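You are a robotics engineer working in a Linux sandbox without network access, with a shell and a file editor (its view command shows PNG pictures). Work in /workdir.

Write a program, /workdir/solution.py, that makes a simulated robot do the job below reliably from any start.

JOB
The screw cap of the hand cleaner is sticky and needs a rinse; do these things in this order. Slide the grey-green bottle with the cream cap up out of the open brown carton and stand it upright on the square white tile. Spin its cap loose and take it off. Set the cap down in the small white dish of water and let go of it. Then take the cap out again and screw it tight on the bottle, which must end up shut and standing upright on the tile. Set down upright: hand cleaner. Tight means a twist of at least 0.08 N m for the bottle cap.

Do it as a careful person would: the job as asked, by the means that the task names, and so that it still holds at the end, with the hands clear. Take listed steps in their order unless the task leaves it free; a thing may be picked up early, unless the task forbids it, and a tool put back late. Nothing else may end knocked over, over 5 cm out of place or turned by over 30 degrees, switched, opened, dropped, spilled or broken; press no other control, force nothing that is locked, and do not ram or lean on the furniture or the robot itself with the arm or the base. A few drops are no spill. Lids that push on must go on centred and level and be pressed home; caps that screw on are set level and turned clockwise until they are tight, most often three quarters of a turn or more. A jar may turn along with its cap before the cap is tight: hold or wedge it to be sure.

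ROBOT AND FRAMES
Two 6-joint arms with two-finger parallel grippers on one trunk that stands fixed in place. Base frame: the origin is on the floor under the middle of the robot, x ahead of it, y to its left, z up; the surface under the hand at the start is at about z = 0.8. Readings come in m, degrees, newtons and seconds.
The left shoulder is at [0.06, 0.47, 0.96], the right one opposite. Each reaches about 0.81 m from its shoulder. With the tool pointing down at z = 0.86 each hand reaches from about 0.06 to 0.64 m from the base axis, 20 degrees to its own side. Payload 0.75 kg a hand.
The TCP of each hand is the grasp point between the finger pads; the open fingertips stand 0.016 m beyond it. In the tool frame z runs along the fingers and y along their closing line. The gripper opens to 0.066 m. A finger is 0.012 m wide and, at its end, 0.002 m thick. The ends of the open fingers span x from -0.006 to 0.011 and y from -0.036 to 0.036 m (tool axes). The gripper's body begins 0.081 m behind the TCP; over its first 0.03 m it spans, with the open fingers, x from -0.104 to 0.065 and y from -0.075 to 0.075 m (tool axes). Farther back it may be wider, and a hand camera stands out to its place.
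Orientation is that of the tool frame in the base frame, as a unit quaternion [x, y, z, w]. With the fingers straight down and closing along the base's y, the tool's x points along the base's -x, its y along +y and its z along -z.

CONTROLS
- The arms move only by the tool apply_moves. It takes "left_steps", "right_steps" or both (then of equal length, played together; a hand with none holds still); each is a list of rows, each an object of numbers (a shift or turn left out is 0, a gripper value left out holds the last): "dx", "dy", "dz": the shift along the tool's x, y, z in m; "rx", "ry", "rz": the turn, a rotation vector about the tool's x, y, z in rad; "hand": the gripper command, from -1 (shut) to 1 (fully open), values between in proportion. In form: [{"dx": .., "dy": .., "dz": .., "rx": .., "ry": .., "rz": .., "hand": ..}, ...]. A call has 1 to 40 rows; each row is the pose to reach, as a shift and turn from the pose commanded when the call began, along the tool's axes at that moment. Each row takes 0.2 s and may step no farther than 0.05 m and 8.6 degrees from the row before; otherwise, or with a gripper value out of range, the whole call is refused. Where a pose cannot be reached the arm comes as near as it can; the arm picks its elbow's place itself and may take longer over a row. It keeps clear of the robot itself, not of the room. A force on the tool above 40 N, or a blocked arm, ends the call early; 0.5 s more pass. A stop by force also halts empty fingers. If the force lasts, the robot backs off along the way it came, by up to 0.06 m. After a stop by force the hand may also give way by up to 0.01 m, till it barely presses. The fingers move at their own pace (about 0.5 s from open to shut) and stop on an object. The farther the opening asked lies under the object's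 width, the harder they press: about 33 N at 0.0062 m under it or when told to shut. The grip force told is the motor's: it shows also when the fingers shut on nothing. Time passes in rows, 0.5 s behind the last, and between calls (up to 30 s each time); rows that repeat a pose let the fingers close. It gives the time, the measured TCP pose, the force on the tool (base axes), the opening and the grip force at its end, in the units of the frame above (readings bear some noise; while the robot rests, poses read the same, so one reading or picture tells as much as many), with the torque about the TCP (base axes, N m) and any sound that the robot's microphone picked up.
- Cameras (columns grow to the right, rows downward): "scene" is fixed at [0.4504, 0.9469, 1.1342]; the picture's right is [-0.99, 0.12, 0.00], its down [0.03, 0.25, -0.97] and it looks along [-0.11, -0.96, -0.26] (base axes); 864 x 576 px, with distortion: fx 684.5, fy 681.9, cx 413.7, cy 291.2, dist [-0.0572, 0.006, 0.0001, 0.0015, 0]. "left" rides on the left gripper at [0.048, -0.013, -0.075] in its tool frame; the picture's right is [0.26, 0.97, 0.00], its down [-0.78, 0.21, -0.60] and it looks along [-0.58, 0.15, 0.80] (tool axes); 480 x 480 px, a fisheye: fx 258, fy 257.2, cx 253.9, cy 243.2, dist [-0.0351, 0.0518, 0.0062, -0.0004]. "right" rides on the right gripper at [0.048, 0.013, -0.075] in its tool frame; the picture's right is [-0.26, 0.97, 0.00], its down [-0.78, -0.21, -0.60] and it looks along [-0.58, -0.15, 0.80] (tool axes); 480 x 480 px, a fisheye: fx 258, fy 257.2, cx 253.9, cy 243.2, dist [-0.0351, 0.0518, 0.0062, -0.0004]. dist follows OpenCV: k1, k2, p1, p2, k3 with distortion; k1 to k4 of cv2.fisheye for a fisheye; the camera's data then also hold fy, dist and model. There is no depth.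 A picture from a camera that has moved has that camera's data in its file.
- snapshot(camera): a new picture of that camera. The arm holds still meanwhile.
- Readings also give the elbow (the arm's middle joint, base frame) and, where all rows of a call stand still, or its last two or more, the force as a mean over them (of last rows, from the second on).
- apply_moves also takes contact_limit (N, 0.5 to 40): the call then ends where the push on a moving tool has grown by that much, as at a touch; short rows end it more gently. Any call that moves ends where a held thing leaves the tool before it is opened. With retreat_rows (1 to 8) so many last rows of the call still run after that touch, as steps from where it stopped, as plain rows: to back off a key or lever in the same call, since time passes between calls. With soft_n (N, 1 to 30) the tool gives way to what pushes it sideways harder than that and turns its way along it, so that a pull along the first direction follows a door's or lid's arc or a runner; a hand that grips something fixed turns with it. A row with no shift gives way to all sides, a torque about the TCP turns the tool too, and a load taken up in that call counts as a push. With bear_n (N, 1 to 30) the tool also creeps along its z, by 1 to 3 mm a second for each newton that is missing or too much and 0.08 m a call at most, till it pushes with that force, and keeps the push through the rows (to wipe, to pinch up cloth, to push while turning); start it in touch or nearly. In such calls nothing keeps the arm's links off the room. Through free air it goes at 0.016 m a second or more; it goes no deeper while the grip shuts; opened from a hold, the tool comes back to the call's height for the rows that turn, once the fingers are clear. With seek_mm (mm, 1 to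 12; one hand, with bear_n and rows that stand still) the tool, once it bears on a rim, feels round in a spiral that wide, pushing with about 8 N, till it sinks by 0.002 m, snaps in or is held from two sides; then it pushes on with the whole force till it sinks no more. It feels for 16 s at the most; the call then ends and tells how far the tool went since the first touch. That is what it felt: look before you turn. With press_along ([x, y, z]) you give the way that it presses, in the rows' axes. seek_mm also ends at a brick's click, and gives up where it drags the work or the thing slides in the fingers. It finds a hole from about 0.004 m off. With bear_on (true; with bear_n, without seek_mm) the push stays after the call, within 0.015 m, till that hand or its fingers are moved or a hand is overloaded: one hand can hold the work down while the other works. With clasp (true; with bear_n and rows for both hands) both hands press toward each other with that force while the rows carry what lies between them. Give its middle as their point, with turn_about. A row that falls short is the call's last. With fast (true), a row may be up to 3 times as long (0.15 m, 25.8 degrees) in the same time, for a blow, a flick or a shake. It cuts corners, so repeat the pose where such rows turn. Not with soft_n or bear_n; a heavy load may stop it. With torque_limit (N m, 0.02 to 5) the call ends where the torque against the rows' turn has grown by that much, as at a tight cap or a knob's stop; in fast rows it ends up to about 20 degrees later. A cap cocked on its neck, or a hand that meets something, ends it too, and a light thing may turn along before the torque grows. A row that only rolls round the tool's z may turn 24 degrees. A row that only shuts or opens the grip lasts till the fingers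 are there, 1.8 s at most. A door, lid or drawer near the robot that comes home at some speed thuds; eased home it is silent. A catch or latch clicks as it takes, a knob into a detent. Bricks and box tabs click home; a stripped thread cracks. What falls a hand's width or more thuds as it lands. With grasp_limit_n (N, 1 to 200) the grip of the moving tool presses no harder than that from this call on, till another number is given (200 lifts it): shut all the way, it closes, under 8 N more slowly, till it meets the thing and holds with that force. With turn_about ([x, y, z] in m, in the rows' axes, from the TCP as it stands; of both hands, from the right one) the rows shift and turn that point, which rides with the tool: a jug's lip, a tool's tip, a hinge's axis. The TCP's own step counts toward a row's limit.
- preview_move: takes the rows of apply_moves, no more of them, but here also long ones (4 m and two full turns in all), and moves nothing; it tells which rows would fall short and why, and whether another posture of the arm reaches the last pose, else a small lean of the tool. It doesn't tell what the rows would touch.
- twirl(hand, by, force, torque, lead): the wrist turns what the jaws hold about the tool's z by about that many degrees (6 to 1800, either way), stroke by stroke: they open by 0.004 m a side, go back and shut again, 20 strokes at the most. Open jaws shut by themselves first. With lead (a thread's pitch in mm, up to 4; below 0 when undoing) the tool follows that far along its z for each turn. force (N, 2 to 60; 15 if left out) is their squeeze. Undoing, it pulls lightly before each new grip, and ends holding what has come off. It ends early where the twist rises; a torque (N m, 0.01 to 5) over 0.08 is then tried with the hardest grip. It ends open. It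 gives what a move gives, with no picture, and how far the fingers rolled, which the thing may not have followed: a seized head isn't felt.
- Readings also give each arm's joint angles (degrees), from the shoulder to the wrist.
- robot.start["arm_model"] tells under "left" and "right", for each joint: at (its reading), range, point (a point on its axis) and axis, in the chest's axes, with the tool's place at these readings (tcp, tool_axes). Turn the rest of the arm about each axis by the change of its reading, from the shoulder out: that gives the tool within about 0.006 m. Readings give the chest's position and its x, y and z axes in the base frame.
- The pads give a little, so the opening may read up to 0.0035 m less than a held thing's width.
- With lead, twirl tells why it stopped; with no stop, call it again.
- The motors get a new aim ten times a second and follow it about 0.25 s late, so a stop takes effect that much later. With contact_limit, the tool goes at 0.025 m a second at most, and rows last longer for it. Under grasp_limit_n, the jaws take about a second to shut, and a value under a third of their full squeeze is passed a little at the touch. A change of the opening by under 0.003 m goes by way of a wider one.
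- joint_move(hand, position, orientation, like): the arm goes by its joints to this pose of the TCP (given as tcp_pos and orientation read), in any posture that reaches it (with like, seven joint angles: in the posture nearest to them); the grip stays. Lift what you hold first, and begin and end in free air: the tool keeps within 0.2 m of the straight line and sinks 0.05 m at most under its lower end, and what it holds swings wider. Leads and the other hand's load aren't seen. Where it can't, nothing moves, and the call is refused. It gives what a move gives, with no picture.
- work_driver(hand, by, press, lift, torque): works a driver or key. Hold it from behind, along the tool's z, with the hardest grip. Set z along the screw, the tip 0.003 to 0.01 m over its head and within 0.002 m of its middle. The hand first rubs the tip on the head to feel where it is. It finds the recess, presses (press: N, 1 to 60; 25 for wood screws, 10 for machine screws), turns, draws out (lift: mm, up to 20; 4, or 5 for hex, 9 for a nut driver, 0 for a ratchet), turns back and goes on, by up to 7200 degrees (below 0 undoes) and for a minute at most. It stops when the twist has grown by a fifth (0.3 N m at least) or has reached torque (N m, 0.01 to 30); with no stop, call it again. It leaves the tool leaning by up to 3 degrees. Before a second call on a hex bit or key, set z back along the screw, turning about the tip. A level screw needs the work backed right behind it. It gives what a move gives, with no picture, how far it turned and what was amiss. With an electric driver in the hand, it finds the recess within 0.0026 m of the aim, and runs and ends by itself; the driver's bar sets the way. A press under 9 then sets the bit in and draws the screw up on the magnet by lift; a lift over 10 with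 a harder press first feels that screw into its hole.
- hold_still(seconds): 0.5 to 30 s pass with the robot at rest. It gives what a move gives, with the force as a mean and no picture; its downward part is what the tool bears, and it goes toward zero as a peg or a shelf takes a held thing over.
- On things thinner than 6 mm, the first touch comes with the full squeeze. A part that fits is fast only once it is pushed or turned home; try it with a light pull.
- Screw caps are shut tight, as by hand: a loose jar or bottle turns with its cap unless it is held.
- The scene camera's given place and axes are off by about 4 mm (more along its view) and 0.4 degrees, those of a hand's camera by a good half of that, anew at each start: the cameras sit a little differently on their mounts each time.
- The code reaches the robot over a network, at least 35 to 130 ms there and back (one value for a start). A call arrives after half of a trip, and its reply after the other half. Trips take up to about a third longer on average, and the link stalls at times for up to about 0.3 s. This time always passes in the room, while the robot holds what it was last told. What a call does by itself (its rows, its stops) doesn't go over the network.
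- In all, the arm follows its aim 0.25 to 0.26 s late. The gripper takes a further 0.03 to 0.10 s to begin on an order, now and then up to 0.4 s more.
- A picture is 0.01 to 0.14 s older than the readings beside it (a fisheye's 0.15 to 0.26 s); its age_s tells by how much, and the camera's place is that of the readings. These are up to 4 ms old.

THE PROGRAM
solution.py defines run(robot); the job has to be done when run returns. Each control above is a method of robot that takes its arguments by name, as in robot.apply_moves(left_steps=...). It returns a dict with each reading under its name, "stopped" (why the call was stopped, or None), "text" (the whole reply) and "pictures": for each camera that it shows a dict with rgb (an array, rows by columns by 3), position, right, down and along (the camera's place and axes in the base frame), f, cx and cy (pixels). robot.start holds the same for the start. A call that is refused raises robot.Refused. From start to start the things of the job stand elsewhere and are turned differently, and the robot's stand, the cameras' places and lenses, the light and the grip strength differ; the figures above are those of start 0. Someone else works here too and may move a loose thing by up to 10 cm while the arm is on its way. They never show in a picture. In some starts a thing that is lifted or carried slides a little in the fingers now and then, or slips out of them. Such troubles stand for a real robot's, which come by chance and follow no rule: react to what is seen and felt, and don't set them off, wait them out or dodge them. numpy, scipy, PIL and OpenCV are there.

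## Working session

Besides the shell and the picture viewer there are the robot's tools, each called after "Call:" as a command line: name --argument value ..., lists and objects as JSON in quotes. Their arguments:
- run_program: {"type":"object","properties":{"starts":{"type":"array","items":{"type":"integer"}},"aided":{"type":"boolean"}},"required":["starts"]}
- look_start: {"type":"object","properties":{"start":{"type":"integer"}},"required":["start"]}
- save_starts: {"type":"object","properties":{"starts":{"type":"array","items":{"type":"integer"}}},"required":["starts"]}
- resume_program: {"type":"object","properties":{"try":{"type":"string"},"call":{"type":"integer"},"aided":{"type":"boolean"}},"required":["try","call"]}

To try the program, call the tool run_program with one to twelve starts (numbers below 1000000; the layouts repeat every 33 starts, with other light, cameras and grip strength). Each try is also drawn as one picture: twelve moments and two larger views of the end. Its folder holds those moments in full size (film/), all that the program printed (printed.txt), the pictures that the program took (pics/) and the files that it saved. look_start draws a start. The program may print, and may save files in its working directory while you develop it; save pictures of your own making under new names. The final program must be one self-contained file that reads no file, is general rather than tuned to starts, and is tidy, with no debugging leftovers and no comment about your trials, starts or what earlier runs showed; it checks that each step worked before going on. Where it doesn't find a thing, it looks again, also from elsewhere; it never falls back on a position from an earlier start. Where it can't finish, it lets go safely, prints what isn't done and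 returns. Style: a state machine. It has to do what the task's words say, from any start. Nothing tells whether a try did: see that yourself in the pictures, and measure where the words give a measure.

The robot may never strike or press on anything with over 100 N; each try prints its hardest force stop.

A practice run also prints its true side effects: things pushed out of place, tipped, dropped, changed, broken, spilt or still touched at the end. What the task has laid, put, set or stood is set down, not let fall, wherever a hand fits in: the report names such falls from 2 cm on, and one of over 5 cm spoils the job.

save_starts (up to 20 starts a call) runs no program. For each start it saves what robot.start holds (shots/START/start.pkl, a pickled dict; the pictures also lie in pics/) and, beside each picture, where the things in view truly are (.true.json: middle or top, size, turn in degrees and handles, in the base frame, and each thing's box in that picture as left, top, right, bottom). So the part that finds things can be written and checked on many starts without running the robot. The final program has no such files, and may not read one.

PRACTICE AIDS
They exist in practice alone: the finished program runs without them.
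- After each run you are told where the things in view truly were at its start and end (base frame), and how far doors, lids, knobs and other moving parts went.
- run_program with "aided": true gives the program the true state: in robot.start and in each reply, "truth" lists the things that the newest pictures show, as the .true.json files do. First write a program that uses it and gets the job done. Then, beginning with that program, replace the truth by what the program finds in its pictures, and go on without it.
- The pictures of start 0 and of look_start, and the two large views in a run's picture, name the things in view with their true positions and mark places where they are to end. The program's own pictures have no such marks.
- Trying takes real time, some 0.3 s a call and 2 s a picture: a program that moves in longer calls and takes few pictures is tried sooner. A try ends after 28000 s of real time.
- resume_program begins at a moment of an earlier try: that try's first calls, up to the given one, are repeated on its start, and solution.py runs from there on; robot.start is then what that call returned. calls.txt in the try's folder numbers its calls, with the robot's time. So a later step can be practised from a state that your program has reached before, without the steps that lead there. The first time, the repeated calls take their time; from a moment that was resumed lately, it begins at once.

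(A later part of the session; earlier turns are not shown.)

```bash
cd /workdir/dev && ls && wc -l p*.py && cat build.sh && cat p0_head.py && cat p1_vision.py
```

```text
a2.py
a3.py
a4.py
arm.py
base.py
build.sh
calls.py
common.py
e1.py
e2.py
e3.py
e4.py
e5.py
e6.py
e7.py
ed.py
exp1.txt
feas.py
kin.py
mk_resume.sh
old_p2_arm_v4.py
old_p3_job_v1.py
old_p3_job_v2.py
old_p3_job_v3.py
old_p3_job_v4.py
p0_head.py
p1_vision.py
p2_arm.py
p3_job.py
p9_dev.py
plot.py
rv.py
shapes.py
sm.sh
st.sh
t1.py
t10.py
t11.py
t12.py
t13.py
t14.py
t15.py
t16.py
t17.py
t18.py
t19.py
t2.py
t20.py
t21.py
t22.py
t23.py
t24.py
t25.py
t26.py
t27.py
t28.py
t29.py
t3.py
t30.py
t31.py
t32.py
t33.py
t34.py
t4.py
t5.py
t6.py
t7.py
t8.py
t9.py
util.py
v1.py
v2.py
v3.py
v4.py
v5.py
v6.py
vision.py
vt.py
   46 p0_head.py
  256 p1_vision.py
  175 p2_arm.py
  598 p3_job.py
   34 p9_dev.py
    8 plot.py
 1117 total
#!/bin/bash
cd /workdir/dev
if [ "$1" = final ]; then cat p0_head.py p1_vision.py p2_arm.py p3_job.py | grep -v '#dev$' > ../solution.py
else cat p0_head.py p1_vision.py p2_arm.py p9_dev.py p3_job.py > ../solution.py; fi
python -m py_compile ../solution.py && wc -l ../solution.py
"""Rinses the screw cap of the hand cleaner.

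The left hand does the work, guided by its own camera: each thing is found by laying a model of its
outline on the picture's edges. The bottle is kept from turning by pressing it onto the tile while the
cap is twisted. The right hand only watches the tile.
"""
import cv2
import numpy as np
from scipy.spatial.transform import Rotation

UP = np.array([0.0, 0.0, 1.0])


def unit(vectors):
    return vectors / np.maximum(np.linalg.norm(vectors, axis=-1, keepdims=True), 1e-9)


def turn(vector):
    return Rotation.from_rotvec(vector).as_matrix()


def rotvec(matrix):
    return Rotation.from_matrix(matrix).as_rotvec()


def spin(degrees, axis=UP):
    return turn(np.radians(degrees) * axis)


def wrap(degrees):
    return (degrees + 180) % 360 - 180


def angle_between(a, b):
    return np.degrees(np.arccos(np.clip(unit(a) @ unit(b), -1, 1)))


def align(a, b):
    """The smallest turn that takes direction a to direction b."""
    return spin(angle_between(a, b), unit(np.cross(a, b)))


def tool_axes(heading, lean):
    """Tool frame that closes level and points down, leaned toward the heading (degrees)."""
    return spin(heading) @ turn([0, -np.radians(lean), 0]) @ np.diag([-1.0, 1.0, -1.0])


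OPPONENT = np.float32([[0.33, 2.0, 0.6], [0.33, -2.0, 0.6], [0.33, 0.0, -1.2]])
FINGER = np.array([[-0.002, -0.001, 0.017], [0.0105, -0.001, 0.017], [-0.002, 0.002, 0.017], [0.0105, 0.002, 0.017],
                   [-0.028, 0.005, -0.06], [0.03, 0.005, -0.06], [-0.028, 0.04, -0.06], [0.025, 0.04, -0.06]])


class Picture:
    """A camera picture with its lens, its edges and a mask of the pixels that nothing near hides."""

    def __init__(self, data, mount=np.zeros(3)):
        self.data = data
        self.axes = np.array([data["right"], data["down"], data["along"]])
        self.eye = np.array(data["position"]) + mount @ self.axes
        self.rgb = cv2.GaussianBlur(np.float32(data["rgb"]), (0, 0), 0.7)
        self.colour = self.rgb @ OPPONENT
        self.free = np.ones(self.rgb.shape[:2], np.uint8)
        self.fields = {}

    def project(self, points):
        x, y, z = np.moveaxis((points - self.eye) @ self.axes.T, -1, 0)
        k = self.data["dist"]
        if self.data["model"] == "fisheye":
            radius = np.hypot(x, y)
            angle = np.arctan2(radius, z)
            gain = angle * np.polyval([*k[3::-1], 1], np.minimum(angle, 1.3) ** 2) / np.maximum(radius, 1e-9)
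            u, v = x * gain, y * gain
        else:
            a, b = x / np.maximum(z, 0.01), y / np.maximum(z, 0.01)
            square = np.minimum(a * a + b * b, 1.5)
            gain = np.polyval([k[4], k[1], k[0], 1], square)
            u = a * gain + 2 * k[2] * a * b + k[3] * (square + 2 * a * a)
            v = b * gain + 2 * k[3] * a * b + k[2] * (square + 2 * b * b)
        return np.stack([u * self.data["f"] + self.data["cx"], v * self.data["fy"] + self.data["cy"]], -1)

    def ground(self, pixels, point, normal):
        """Where the rays of these pixels meet a plane; rays that miss it are left out."""
        flat = (pixels - [self.data["cx"], self.data["cy"]]) / [self.data["f"], self.data["fy"]]
        angles = np.linspace(0, 1.3, 60)
        side = self.project(self.eye + np.c_[np.sin(angles), 0 * angles, np.cos(angles)] @ self.axes)
        angle = np.interp(np.linalg.norm(flat, axis=1), (side[:, 0] - self.data["cx"]) / self.data["f"], angles)
        rays = np.c_[unit(flat) * np.sin(angle)[:, None], np.cos(angle)] @ self.axes
        rays = rays[rays @ normal < -0.05]
        return self.eye + rays * ((point - self.eye) @ normal / (rays @ normal))[:, None]

    def hide(self, corners):
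        """Masks the convex body with these corners."""
        share = np.linspace(0, 1, 6)[:, None, None, None]
        pixels = self.project(share * corners[:, None] + (1 - share) * corners).reshape(-1, 2)
        cv2.fillConvexPoly(self.free, cv2.convexHull(np.int32(np.round(pixels))), 0)
        self.fields = {}

    @staticmethod
    def sample(image, pixels):
        pixels = np.float32(pixels if pixels.ndim == 3 else pixels[None])
        return cv2.remap(image, pixels, None, cv2.INTER_LINEAR, borderValue=0)

    def tones(self):
        """Blueness and brightness of each pixel, relative to the table's."""
        red, green, blue = np.moveaxis(self.rgb + 10, -1, 0)
        blueness = np.log(blue / red)
        table = (green > np.percentile(green, 60)) & (blueness < np.percentile(blueness[green > np.percentile(green, 60)], 70))
        return blueness - np.median(blueness[table]), green / np.median(green[table])

    def warmth(self, points):
        """How much redder than green the picture is at most of these points."""
        red, green, _ = self.sample(self.rgb, self.project(points))[0].T + 10
        return np.median(np.log(red / green))

    def hide_carton(self):
        blueness, brightness = self.tones()
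        brown = cv2.morphologyEx(np.uint8((blueness < -0.3) & (brightness < 0.85)), cv2.MORPH_OPEN, np.ones((3, 3)))
        self.free[cv2.dilate(brown, cv2.getStructuringElement(cv2.MORPH_ELLIPSE, (11, 11))) > 0] = 0
        self.fields = {}

    def cabinet(self):
        """Pixels of the blue cabinet, with its worn grey edges."""
        blueness, brightness = self.tones()
        dark = (brightness < 0.7) & (self.free > 0)
        core = cv2.morphologyEx(np.uint8(dark & (blueness > 0.3)), cv2.MORPH_OPEN, np.ones((5, 5)))
        whole = (cv2.dilate(core, np.ones((25, 25))) > 0) & dark & (blueness > 0.08)
        return np.argwhere(cv2.dilate(np.uint8(whole), np.ones((3, 3)))[::3, ::3])[:, ::-1] * 3.0

    def field(self, blur):
        """Edge directions as doubled angles, of length near 1 on a clear edge."""
        if blur not in self.fields:
            smooth = cv2.GaussianBlur(self.colour, (0, 0), 0.8)
            gx, gy = cv2.Sobel(smooth, -1, 1, 0, scale=1 / 8), cv2.Sobel(smooth, -1, 0, 1, scale=1 / 8)
            xx, yy, xy = (gx * gx).sum(2), (gy * gy).sum(2), (gx * gy).sum(2)
            field = np.dstack([xx - yy, 2 * xy]) * (self.free / (xx + yy + 12))[..., None]
            self.fields[blur] = cv2.GaussianBlur(np.float32(field), (0, 0), blur) if blur else np.float32(field)
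        return self.fields[blur]

    def trace(self, points, tangents):
        """Pixels of outline points and the outline's normals there."""
        pixels = self.project(points)
        along = unit(self.project(points + 1e-4 * tangents) - pixels)
        return pixels, np.stack([-along[..., 1], along[..., 0]], -1)


class Lathe:
    """A turned shape, given as (radius, height, weight of the crease there) from the bottom up."""

    def __init__(self, profile, solid=True):
        self.profile, self.solid, self.least = np.array(profile, float), solid, 0.5

    def outline(self, eye):
        """Points, tangents and weights of the edges that show from the eye, all in the shape's frame."""
        r, z, crease = self.profile.T
        out, up, distance, bearing = np.diff(z), -np.diff(r), np.hypot(*eye[:2]), np.arctan2(eye[1], eye[0])
        level = out * r[1:] - up * (eye[2] - z[1:])
        edges = []
        for k in range(1, len(r) - 1):
            angles = np.linspace(0, 2 * np.pi, int(16 + 1100 * r[k]), endpoint=False)
            below, above = (out[j] * distance * np.cos(angles) > level[j] for j in (k - 1, k))
            weights = np.where(below != above, 1.0, below * crease[k])
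            edges += [(r[k], z[k], a, 0, 0, w) for a, w in zip(angles, weights) if w > 0]
        for k in np.flatnonzero(np.abs(level) < np.abs(out) * distance):
            grazing, side = np.arccos(level[k] / (out[k] * distance)), distance / np.hypot(distance, eye[2] - z[k])
            count = int(np.hypot(side * out[k], up[k]) / 0.003)
            edges += [(r[k] - f * up[k], z[k] + f * out[k], a, -up[k], out[k], 1)
                      for f in (np.arange(count) + 0.5) / max(count, 1) for a in (grazing, -grazing)]
        radius, height, angle, flare, rise, weights = np.array(edges).T
        cos, sin, level = np.cos(angle + bearing), np.sin(angle + bearing), rise == 0
        points = np.c_[radius * cos, radius * sin, height]
        tangents = unit(np.c_[flare * cos - level * sin, flare * sin + level * cos, rise])
        if self.solid:
            rays = points + unit(eye - points) * np.arange(0.002, 0.12, 0.002)[:, None, None]
            weights *= (np.hypot(rays[..., 0], rays[..., 1]) > np.interp(rays[..., 2], z, r) - 0.0003).all(0)
        return points[weights > 0], tangents[weights > 0], weights[weights > 0]


class Wire:
    """A shape of straight edges, each given by its two ends."""

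    def __init__(self, segments, spacing):
        rows = [(a + f * (b - a), unit(b - a)) for a, b in np.array(segments, float)
                for f in np.linspace(0.08, 0.92, max(2, int(np.linalg.norm(b - a) / spacing)))]
        (self.points, self.tangents), self.least = np.array(rows).transpose(1, 0, 2), 0.8

    def outline(self, eye):
        return self.points, self.tangents, np.ones(len(self.points))


def agreement(picture, shape, pos, rot, changes, blur):
    """How well the outline lies on edges, for each change (shift, turn) of the pose."""
    points, tangents, weights = shape.outline((picture.eye - pos) @ rot)
    turns = (turn(changes[:, 3:]) @ rot).transpose(0, 2, 1)
    pixels, normals = picture.trace(points @ turns + (pos + changes[:, :3])[:, None], tangents @ turns)
    field, (nx, ny) = picture.sample(picture.field(blur), pixels), np.moveaxis(normals, -1, 0)
    shown = picture.sample(picture.free, pixels) @ weights
    return (field[..., 0] * (nx * nx - ny * ny) + field[..., 1] * 2 * nx * ny) @ weights / np.maximum(shown, shape.least * weights.sum())


def refine(picture, shape, pos, rot, prior, spread, spans=(6, 4, 3, 2, 2, 2)):
    """Draws the outline onto the nearest edges; the prior pose holds it within about the spread."""
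    for span in spans:
        points, tangents, weights = shape.outline((picture.eye - pos) @ rot)
        arms = points @ rot.T
        pixels, normals = picture.trace(arms + pos, tangents @ rot.T)
        steps = np.arange(-span - 1, span + 1.1, 0.5)
        across = pixels[:, None] + steps[:, None] * normals[:, None]
        sideways = normals[:, None, ::-1] * [-1, 1]
        colours = sum(picture.sample(picture.colour, across + k * sideways) for k in (-1.5, 0, 1.5)) / 3
        strength = np.linalg.norm(colours[:, 2:] - colours[:, :-2], axis=2)
        left, mid, right = strength[:, :-2], strength[:, 1:-1], strength[:, 2:]
        peaks = np.sqrt(mid) * (mid >= left) * (mid >= right) * picture.sample(picture.free, across)[:, 2:-2]
        pick = np.arange(len(peaks)), (peaks * np.exp(-0.5 * (steps[2:-2] / (0.7 * span)) ** 2)).argmax(1)
        misses = steps[2:-2][pick[1]] + 0.25 * (right - left)[pick] / np.maximum((2 * mid - left - right)[pick], 1e-6)
        weights = weights * peaks[pick] ** 4 / (peaks[pick] ** 4 + 25)
        slopes = np.stack([((picture.project(arms + pos + 1e-4 * e) - pixels) * normals).sum(1) / 1e-4 for e in np.eye(3)], 1)
        slopes, misses = np.c_[slopes, np.cross(arms, slopes)], np.where(weights > 0, misses, 0)
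        drift, change = np.r_[pos - prior[0], rotvec(rot @ prior[1].T)], np.zeros(6)
        for _ in range(4):
            trust = 0.5 * weights / (1 + ((misses - slopes @ change) / (0.3 * span)) ** 2)
            change = np.linalg.solve(slopes.T * trust @ slopes + np.diag(spread ** -2.0), slopes.T * trust @ misses - drift / spread ** 2)
        pos, rot = pos + change[:3], turn(change[3:]) @ rot
    return pos, rot


def locate(picture, shape, pos, rot, shift, tilt, twist=0.1, draws=2500):
    """Best pose of the shape within about this shift (m) and tilt (degrees) of the guess, and its score."""
    spread, random = np.r_[np.ones(3) * shift, np.radians([tilt, tilt, twist])], np.random.default_rng(0)
    changes = random.normal(size=(draws, 6)) * spread
    for blur, jitter in ((3.5, 0.25), (2.0, 0.1), (1.0, 0)):
        scores = agreement(picture, shape, pos, rot, changes, blur)
        best = changes[np.argsort(-scores)[:24]]
        changes = np.vstack([best, np.repeat(best, draws // 60, 0) + random.normal(size=(draws // 60 * 24, 6)) * spread * jitter])
    poses = [refine(picture, shape, pos + c[:3], turn(c[3:]) @ rot, (pos, rot), spread) for c in best[:12:3]]
    scores = [agreement(picture, shape, *pose, np.zeros((1, 6)), 0)[0] for pose in poses]
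    return *poses[int(np.argmax(scores))], max(scores)


def search(picture, shape, low, high):
    """The best upright pose of the shape between two corners above the table, and its score."""
    random, hits, twist = np.random.default_rng(0), [], 45.0 * (shape is TILE)
    probes, has_tone = TONES.get(shape, BOTTLE_TONE)
    fitting = np.uint8(has_tone(*picture.tones())) * picture.free

    def likeness(places, turns):
        pixels = picture.project(probes @ turns.transpose(0, 2, 1) + places[:, None])
        return picture.sample(fitting, pixels).mean(1) / np.maximum(picture.sample(picture.free, pixels).mean(1), 0.5)

    def best(pos, rot, changes, blur, count):
        changes = changes[likeness(pos + changes[:, :3], turn(changes[:, 3:]) @ rot) > 0.65]
        scores = agreement(picture, shape, pos, rot, changes, blur) if len(changes) else []
        return [(scores[k], pos + changes[k, :3], turn(changes[k, 3:]) @ rot) for k in np.argsort(scores)[-count:]]

    for cell in np.stack(np.meshgrid(*(np.arange(a + 0.03, b + 0.03, 0.06) for a, b in zip(low[:2], high[:2])), low[2]), -1).reshape(-1, 3):
        hits += best(cell, np.eye(3), random.uniform(-1, 1, (2500, 6)) * [0.032, 0.032, 0.02, 0.04, 0.04, np.radians(twist)], 1.5, 6)
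    for count, size, blur in ((40, 0.004, 1.0), (12, 0.002, 0.6)):
        hits = [hit for _, pos, rot in sorted(hits, key=lambda hit: -hit[0])[:count]
                for hit in best(pos, rot, random.normal(size=(250, 6)) * size * np.array([1, 1, 1, 6, 6, twist / 3]), blur, 1)]
    fits = [locate(picture, shape, pos, rot, 0.006, 2, 0.1 + twist / 15, 600) for _, pos, rot in sorted(hits, key=lambda hit: -hit[0])[:4]]
    return max((fit for fit in fits if likeness(fit[0][None], fit[1][None]) > 0.7), key=lambda fit: fit[2], default=(None, None, 0))


BODY_PROFILE = [(0.031, -0.062, 0), (0.031, -0.0343, 0), (0.0252, -0.0171, 0.7), (0.0098, -0.0081, 0)]
CAP_PROFILE = [(0.0098, -0.0076, 0), (0.0126, -0.0076, 0), (0.0126, 0.0053, 0.4), (0.0112, 0.0075, 0.5), (0, 0.0075, 0)]


def rings(*circles):
    """Points on level circles, each given as (radius, height)."""
    return np.array([(r * np.cos(a), r * np.sin(a), z) for a in np.arange(12) * np.pi / 6 for r, z in circles])


def is_white(blueness, brightness):
    return (blueness > 0.06) & (brightness > 0.7)


def is_cream(blueness, brightness):
    return (blueness < -0.06) & (brightness > 0.8)


def capped(gap):
    """The bottle with its cap so far above its tight place."""
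    return Lathe(BODY_PROFILE + [(r, z + gap, crease) for r, z, crease in CAP_PROFILE])


BOTTLE = capped(0)
BODY = Lathe(BODY_PROFILE + [(0, -0.0081, 0)])
WHOLE_BODY = Lathe([(0, -0.132, 0), (0.029, -0.132, 0), (0.031, -0.13, 0)] + BODY_PROFILE[1:] + [(0, -0.0081, 0)])
CAP = Lathe(CAP_PROFILE)
CAP_TOP = Lathe([(0.0126, -0.002, 0), (0.0126, 0.001, 0)] + CAP_PROFILE[2:])
DISH = Lathe([(0, 0, 0), (0.02, 0, 0), (0.0295, 0.007, 0), (0.0357, 0.027, 1), (0.0345, 0.027, 0), (0.029, 0.0123, 0.8),
              (0, 0.0123, 0)], solid=False)
SQUARE = 0.075 * np.array([[1, 1, 0], [-1, 1, 0], [-1, -1, 0], [1, -1, 0]])
TILE = Wire(np.stack([SQUARE, np.roll(SQUARE, 1, 0)], 1), 0.007)
FINGER_EDGES = np.array([[(-0.001, 0, 0.016), (-0.0132, 0.003, -0.02)], [(-0.001, 0, 0.016), (0.0092, 0, 0.016)],
                         [(0.0092, 0.0002, 0.016), (0.0137, 0.0116, -0.008)]])
CAP_HULL = rings((0.0145, -0.009), (0.0145, 0.009))
BOTTLE_HULL = rings((0.035, -0.135), (0.035, -0.025), (0.015, 0.009))
CAP_SPOTS, SHOULDER_SPOTS = rings((0.006, 0.0075)), rings((0.021, -0.015))
BOTTLE_TONE = rings((0.022, -0.03), (0.022, -0.05))[::3], lambda blueness, brightness: blueness < 0.04
TONES = {TILE: (np.vstack([0.8 * SQUARE, 0.4 * (SQUARE + np.roll(SQUARE, 1, 0)), 0.4 * SQUARE]), is_white),
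         DISH: (0.16 * SQUARE + [0, 0, 0.018], is_white),
         CAP_TOP: (CAP_SPOTS[::2], is_cream)}
```

```bash
cd /workdir/dev && cat p2_arm.py; cat p9_dev.py; cat mk_resume.sh; cat exp1.txt; cat sm.sh
```

```text
JOINTS = [0, 1, 3, 4, 5, 6]
STIFFNESS = np.array([4.0, 3.3, 6.0, 1.0, 1.0, 1.0])
ROW_KEYS = ("dx", "dy", "dz", "rx", "ry", "rz")
WRIST_TO_TCP, REACH, LOADED_REACH, SLIGHT_TILT = 0.2, 0.57, 0.555, np.radians(1)


class Trouble(Exception):
    """A step did not work out."""


def require(condition, complaint):
    if not condition:
        raise Trouble(complaint)


class Link:
    """The robot, with its latest readings."""

    def __init__(self, robot):
        self.robot, self.reading = robot, robot.start

    def call(self, name, **args):
        self.reading = getattr(self.robot, name)(**args)
        DEV.call(name, self.reading)  #dev
        return self.reading

    def snapshot(self, camera):
        reply = self.robot.snapshot(camera=camera)
        DEV.snap(camera, reply)  #dev
        return reply["pictures"][camera]


class Arm:
    def __init__(self, link, side):
        self.link, self.side, self.sign = link, side, 1 if side == "left" else -1
        start = link.robot.start
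        model, chest, axes = start["arm_model"][side], np.array(start["chest position"]), np.array(start["chest axes"])
        self.zero = np.array(model["at"])[JOINTS]
        self.points = np.array(model["point"])[JOINTS] @ axes + chest
        self.axes = np.array(model["axis"])[JOINTS] @ axes
        self.axes /= np.linalg.norm(self.axes, axis=1)[:, None]
        self.home = np.array(model["tcp"]) @ axes + chest, turn(rotvec((np.array(model["tool_axes"]) @ axes).T))
        self.shoulder = self.points[1]
        self.lag, self.aim, self.mount = np.zeros(6), None, np.zeros(3)

    def read(self, name): return self.link.reading[f"{self.side}_{name}"]
    @property
    def pos(self): return np.array(self.read("tcp_pos"))
    @property
    def rot(self): return Rotation.from_quat(self.read("orientation")).as_matrix()
    @property
    def joints(self): return self.inverse(self.pos, self.rot, np.array(self.read("joint angles"))[JOINTS])
    def azimuth(self, p): return np.degrees(np.arctan2(p[1] - self.shoulder[1], p[0] - self.shoulder[0]))
    def distance(self, p): return np.linalg.norm((p - self.shoulder)[:2])
    def frame(self, p, lean): return tool_axes(self.azimuth(p), lean)
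    def stretch(self, p, R): return np.linalg.norm(p - WRIST_TO_TCP * R[:, 2] - self.shoulder)
    def heading(self, R): return np.degrees(np.arctan2(-R[0, 1], R[1, 1]))

    def calibrate(self, data):
        """Finds how the hand camera sits on its mount from where the fingers show in its picture."""
        picture, edges = Picture(data), FINGER_EDGES + [0, self.read("width") / 2, 0]
        fingers = Wire(np.vstack([edges, edges * [1, -1, 1]]), 0.0015)
        pos, _, score = locate(picture, fingers, self.pos, self.rot, 0.0025, 0.05, 0.05, 900)
        if score > 0.7:
            self.mount = picture.axes @ (self.pos - pos)
        say('mount', self.mount * 1000, score)  #dev
        return score > 0.7

    def dead_band(self, p, R):
        wrist = p - WRIST_TO_TCP * R[:, 2] - self.shoulder
        return np.array([0.14, 0.35 + 1.8 * np.hypot(*wrist[:2]), 0.24, 0.0, 0.18, 0.0])

    def forward(self, q):
        R, t, axes, points = np.eye(3), np.zeros(3), [], []
        for axis, point, step in zip(self.axes, self.points, turn(self.axes * np.radians(q - self.zero)[:, None])):
            axes.append(R @ axis)
            points.append(R @ point + t)
            t, R = t + R @ (point - step @ point), R @ step
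        p = R @ self.home[0] + t
        return p, R @ self.home[1], np.vstack([np.cross(axes, p - np.array(points)).T, WRIST_TO_TCP * np.array(axes).T])

    def inverse(self, p, R, q):
        for _ in range(5):
            p0, R0, J = self.forward(q)
            q = q + np.degrees(np.linalg.solve(J.T @ J + 1e-4 * np.eye(6), J.T @ np.r_[p - p0, WRIST_TO_TCP * rotvec(R @ R0.T)]))
        return q

    def row(self, base, p, R, q, lead):
        """The row that asks for a pose with the joints led by some degrees, and the pose thus commanded."""
        plain_p, plain_R, _ = self.forward(q)
        lead_p, lead_R, _ = self.forward(q + lead)
        aim = p + lead_p - plain_p, lead_R @ plain_R.T @ R
        step = np.r_[base[1].T @ (aim[0] - base[0]), rotvec(base[1].T @ aim[1])]
        return dict(zip(ROW_KEYS, map(float, step))), aim

    def move(self, p, R, step=0.02, swing=6.0, grip=None, **options):
        """A straight move. Each joint is led by its dead band, which is taken up before the tool sets off."""
        p0, R0, q = self.pos, self.rot, self.joints
        shift, swung = np.asarray(p) - p0, rotvec(R @ R0.T)
        count = int(np.clip(np.ceil(max(np.linalg.norm(shift) / step, np.degrees(np.linalg.norm(swung)) / swing)), 2, 36))
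        base, lag, rows = self.forward(q + self.lag)[:2], self.lag.copy(), []
        for k in range(1, count + 1):
            way_p, way_R = p0 + shift * k / count, turn(swung * k / count) @ R0
            before, q = q, self.inverse(way_p, way_R, q)
            way, band = np.sign(q - before), self.dead_band(way_p, way_R)
            slack = way * np.maximum(band - way * lag, 0) * np.clip(np.abs(q - before) * count / 0.06 - 0.5, 0, 1)
            if k == 1 and np.abs(slack).max() > 0.5:
                rows += [self.row(base, p0, R0, before, lag + share * slack)[0] for share in (0.5, 1)]
                lag += slack
            else:
                lag += np.clip(slack, -1.4, 1.4)
            rows.append(self.row(base, way_p, way_R, q, lag)[0])
        rows = [row if grip is None else {**row, "hand": float(grip)} for row in rows + rows[-1:] * 2]
        reply = self.link.call("apply_moves", **{f"{self.side}_steps": rows}, **options)
        self.lag = np.clip(q + lag - self.joints, -band, band) * (reply["stopped"] is None)
        require(not reply["stopped"], "the arm was stopped")

    def travel(self, p, R, **options):
        """A long move; the turn is split so that the wrist rolls the way its range allows."""
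        p0, R0 = self.pos, self.rot
        h0, h1 = self.heading(R0), self.heading(R)
        total = wrap(h1 - self.azimuth(p)) + self.azimuth(p) - wrap(h0 - self.azimuth(p0)) - self.azimuth(p0)
        tilt = rotvec(spin(-h1) @ R @ R0.T @ spin(h0))
        legs = int(abs(total) // 100) + 1
        for f in np.arange(1, legs + 1) / legs:
            self.move(p0 + f * (p - p0), spin(h0 + f * total) @ turn(f * tilt) @ spin(-h0) @ R0, **options)

    def spare_shoulder(self, q, angle):
        """The shift and tilt of the pose at joints q that let the sticky shoulder stay at this angle."""
        J = self.forward(q)[2]
        weighted, step = J * np.array([1, 1, 1, 0.05, 0.05, 1])[:, None], np.radians(angle - q[1])
        others = np.linalg.lstsq(weighted * [1, 0, 1, 1, 1, 1], -weighted[:, 1] * step, rcond=None)[0]
        change = J @ others + J[:, 1] * step
        return change[:3], change[3:] / WRIST_TO_TCP

    def trim(self, p, R, **options):
        """A small correction that leaves out the shoulder where a slight tilt can stand in for it."""
        shift, tilt = self.spare_shoulder(self.inverse(p, R, self.joints), self.joints[1])
        if np.linalg.norm(tilt) < SLIGHT_TILT:
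            p, R = p + shift, turn(tilt) @ R
        self.move(p, R, **options)

    def settle(self, p, R, tol=0.001, tries=4, **options):
        for k in range(tries):
            error = (self.pos - p) * [1, 1, 0.6]
            off = np.degrees(np.linalg.norm(rotvec(self.rot @ R.T)))
            if np.linalg.norm(error) < tol and off < 1.3:
                break
            go = self.trim if np.linalg.norm(error) < 0.006 and off < 3 else self.move
            go(p, R, **options)

    def anchor(self):
        """Begins a run of open-loop rows. The force read in free air shows how shoulder and elbow are preloaded."""
        self.anchored = q = self.joints
        _, R, J = self.forward(q)
        self.aim = self.forward(q + self.lag)[:2]
        self.preload = self.read("wrist_force") @ (np.cross(J[3:].T, R[:, 2]).T - J[:3]) * [0, 1, 1, 0, 0, 0]

    def play(self, poses, push):
        """Open-loop rows through (position, frame, share of the downward push, grip)."""
        rows, q, base = [], self.joints, self.aim
        for p, R, share, grip in poses:
            q = self.inverse(p, R, q)
            shift, tilt = self.spare_shoulder(q, self.anchored[1])
            part = SLIGHT_TILT / max(np.linalg.norm(tilt), SLIGHT_TILT)
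            p, R = p + part * shift, turn(part * tilt) @ R
            torques = -self.forward(q)[2][2] * (push * np.array([0, 1, 1.1, 1, 1, 0]) + [0, 2.5, 0, 0, 0, 0])
            row, self.aim = self.row(base, p, R, q, self.lag + share * (torques - self.preload) / STIFFNESS)
            rows.append({**row, "hand": float(grip)})
        require(not self.link.call("apply_moves", **{f"{self.side}_steps": rows})["stopped"], "the arm was stopped")

    def grip(self, value, rows=3, **options):
        return self.link.call("apply_moves", **{f"{self.side}_steps": [{"hand": float(value)}] * rows}, **options)

import pickle, time, traceback; np.set_printoptions(suppress=True, linewidth=200)
class Dev:
    def __init__(self): self.out = open('out.txt', 'w'); self.log = []; self.n = 0; self.T = {}; self.job = None; self.fits = []; self.r = None
    def say(self, *a): print(f'[{self.n}]', *[np.round(x, 1) if isinstance(x, np.ndarray) else round(x, 2) if isinstance(x, float) else x for x in a], file=self.out, flush=True)
    def truth(self, r):
        for t in r.get('truth', []):
            k = {'hand cleaner bottle': 'bottle', 'bottle cap': 'cap', 'baking tile': 'tile', 'mixing dish': 'dish', 'open carton': 'carton'}.get(t['name'])
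            if k and 'centre' in t:
                if k in ('tile', 'dish', 'carton') and k in self.T and np.linalg.norm(np.subtract(t['centre'], self.T[k]['centre'])) > 0.004: self.say('  !!MOVED', k, self.T[k]['centre'], t['centre'])
                self.T[k] = t
    def call(self, name, r):
        self.n += 1; self.r = r; self.log.append((self.n, name, {k: v for k, v in r.items() if k not in ('pictures', 'truth')}))
        x = ' | '.join(t for t in r['text'].split('\n') if 'joints allow' not in t and not t.startswith(('left_', 'right_', 'chest', 'time', 'stops so far')))
        if x.strip(): self.say('  !!', x[:260])
    def snap(self, cam, r):
        self.n += 1; self.truth(r); self.log.append((self.n, 'snap ' + cam, dict(truth=dict(self.T))))
    def state(self):
        f = lambda t: f"{np.round(np.array(t['centre']) * 1000).astype(int)} y{t['yaw']:.0f} t{t['tilt']}"
        return ' '.join(k[0].upper() + f(self.T[k]) for k in ('bottle', 'cap') if k in self.T)
    def fit(self, picture, shape, pos, rot, score):
        name = next((k for k, v in globals().items() if v is shape), 'BOTTLE')
        self.fits.append((self.n, name, picture.eye, picture.axes, np.packbits(picture.free), pos, rot, score))
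    def see(self, job, picture, shape, pos, rot, score, word='see'):
        if pos is None: return self.say('  ' + word, next((k for k, v in globals().items() if v is shape), 'BOTTLE'), 'nothing')
        self.fit(picture, shape, pos, rot, score); name = self.fits[-1][1]
        t = self.T.get({'TILE': 'tile', 'DISH': 'dish'}.get(name))
        self.say('  ' + word, name, score, (pos * 1000).round().astype(int), 'tilt', np.degrees(rotvec(align(UP, rot[:, 2])))[:2], 'hand', job.in_hand(pos) * 1000, t['centre'] if t else self.state())
    def off_tile(self):
        if 'tile' in self.T and 'bottle' in self.T: o = np.subtract(self.T['bottle']['centre'], self.T['tile']['centre']) * 1000; return f"{np.abs(o @ spin(self.T['tile']['yaw']))[:2].max():.0f} {o[:2].round()}"
    PEEK = False
    def peek(self, job, word):
        if self.PEEK: job.link.snapshot('scene'); b, c = (np.array(self.T[k]['centre']) * 1000 for k in ('bottle', 'cap')); self.say('   peek', word, c[:2].round().astype(int), (c - b)[:2].round().astype(int), self.T['bottle']['tilt'], self.T['bottle']['yaw'], self.T['cap']['yaw'])
    def save(self): pickle.dump((self.log, self.fits), open('log.pkl', 'wb'))
DEV = Dev(); say = DEV.say
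#!/bin/bash
# mk_resume.sh RUN CALL "python lines that set job fields and state"
cd /workdir/dev; ./build.sh >/dev/null
python - "$1" "$2" "$3" <<'PY'
import sys,pickle,re,numpy as np
run,n=sys.argv[1],int(sys.argv[2]); D=f'/workdir/runs/{run}'
log,fits=pickle.load(open(D+'/log.pkl','rb')); txt=open(D+'/out.txt').read()
st=pickle.load(open('/workdir/shots/0/start.pkl','rb')); st={k:st[k] for k in ('arm_model','chest position','chest axes')}
rd=[e[2] for e in log if e[0]<=n and 'left_tcp_pos' in e[2]][-1]
M=[[float(x)/1000 for x in m.split()] for m in re.findall(r'mount \[(.*?)\]',txt)]
B=[f for f in fits if f[0]<=n and f[1] in('BOTTLE','BODY')][-1]; T=[f for f in fits if f[0]<=n and f[1]=='TILE'][-1]
s=open('/workdir/solution.py').read()
s=s.replace("    job = Job(robot)\n",f"    robot.start = {{**{st!r}, **{rd!r}, **robot.start}}\n    job = Job(robot)\n")
pre=f"""job.arms['left'].mount, job.arms['right'].mount = np.array({M[:2]})
job.bottle = np.array({B[5].tolist()}); job.level = align(UP, np.array({B[6][:,2].tolist()})); job.cap = job.bottle; job.tight_gap = 0
job.tile, job.tile_rot = np.array({T[5].tolist()}), np.array({T[6].tolist()}); job.freed = job.stood = True
"""
s=s.replace("    state = job.prepare\n","".join("    "+l+"\n" for l in (pre+sys.argv[3]).split("\n")))
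open('/workdir/solution.py','w').write(s)
PY
python -m py_compile ../solution.py
job.skew = np.r_[np.array([-1.5,.8,.1])/72000,np.radians([-.3,.1,0])/72]; DEV.PEEK = True
def exp():
    job.cap_state = 'tight'; job.face_bottle()
    for push in (2, 4, 6, 8, 10, 12, 14):
        job.centre_on_cap(0.004, -14); job.stroke(28, push)
job.recover = None; state = exp
#!/bin/bash
# compact summary of runs
for d in /workdir/runs/$1*; do echo -n "$(basename $d): "; grep -E '^\[[0-9]+\] (==|SETBACK|  off tile|  room|  !!MOVED)' $d/out.txt | sed -E 's/^\[([0-9]+)\] == ([a-z_]+) (.)[a-z]+ .*/\2@\1/; s/^\[([0-9]+)\] SETBACK (.*)/**\2@\1**/; s/^\[[0-9]+\]   off tile ([0-9]+).* true (.*)/(\1:\2)/; s/^\[[0-9]+\]   room (\([^)]*\)) (-?[0-9]+).*/room\1\2/; s/^\[[0-9]+\]   !!MOVED/MOVED/; s/prepare@0//; s/_bottle/B/; s/_cap/C/; s/ +/ /g' | tr '\n' ' '; echo; done
```

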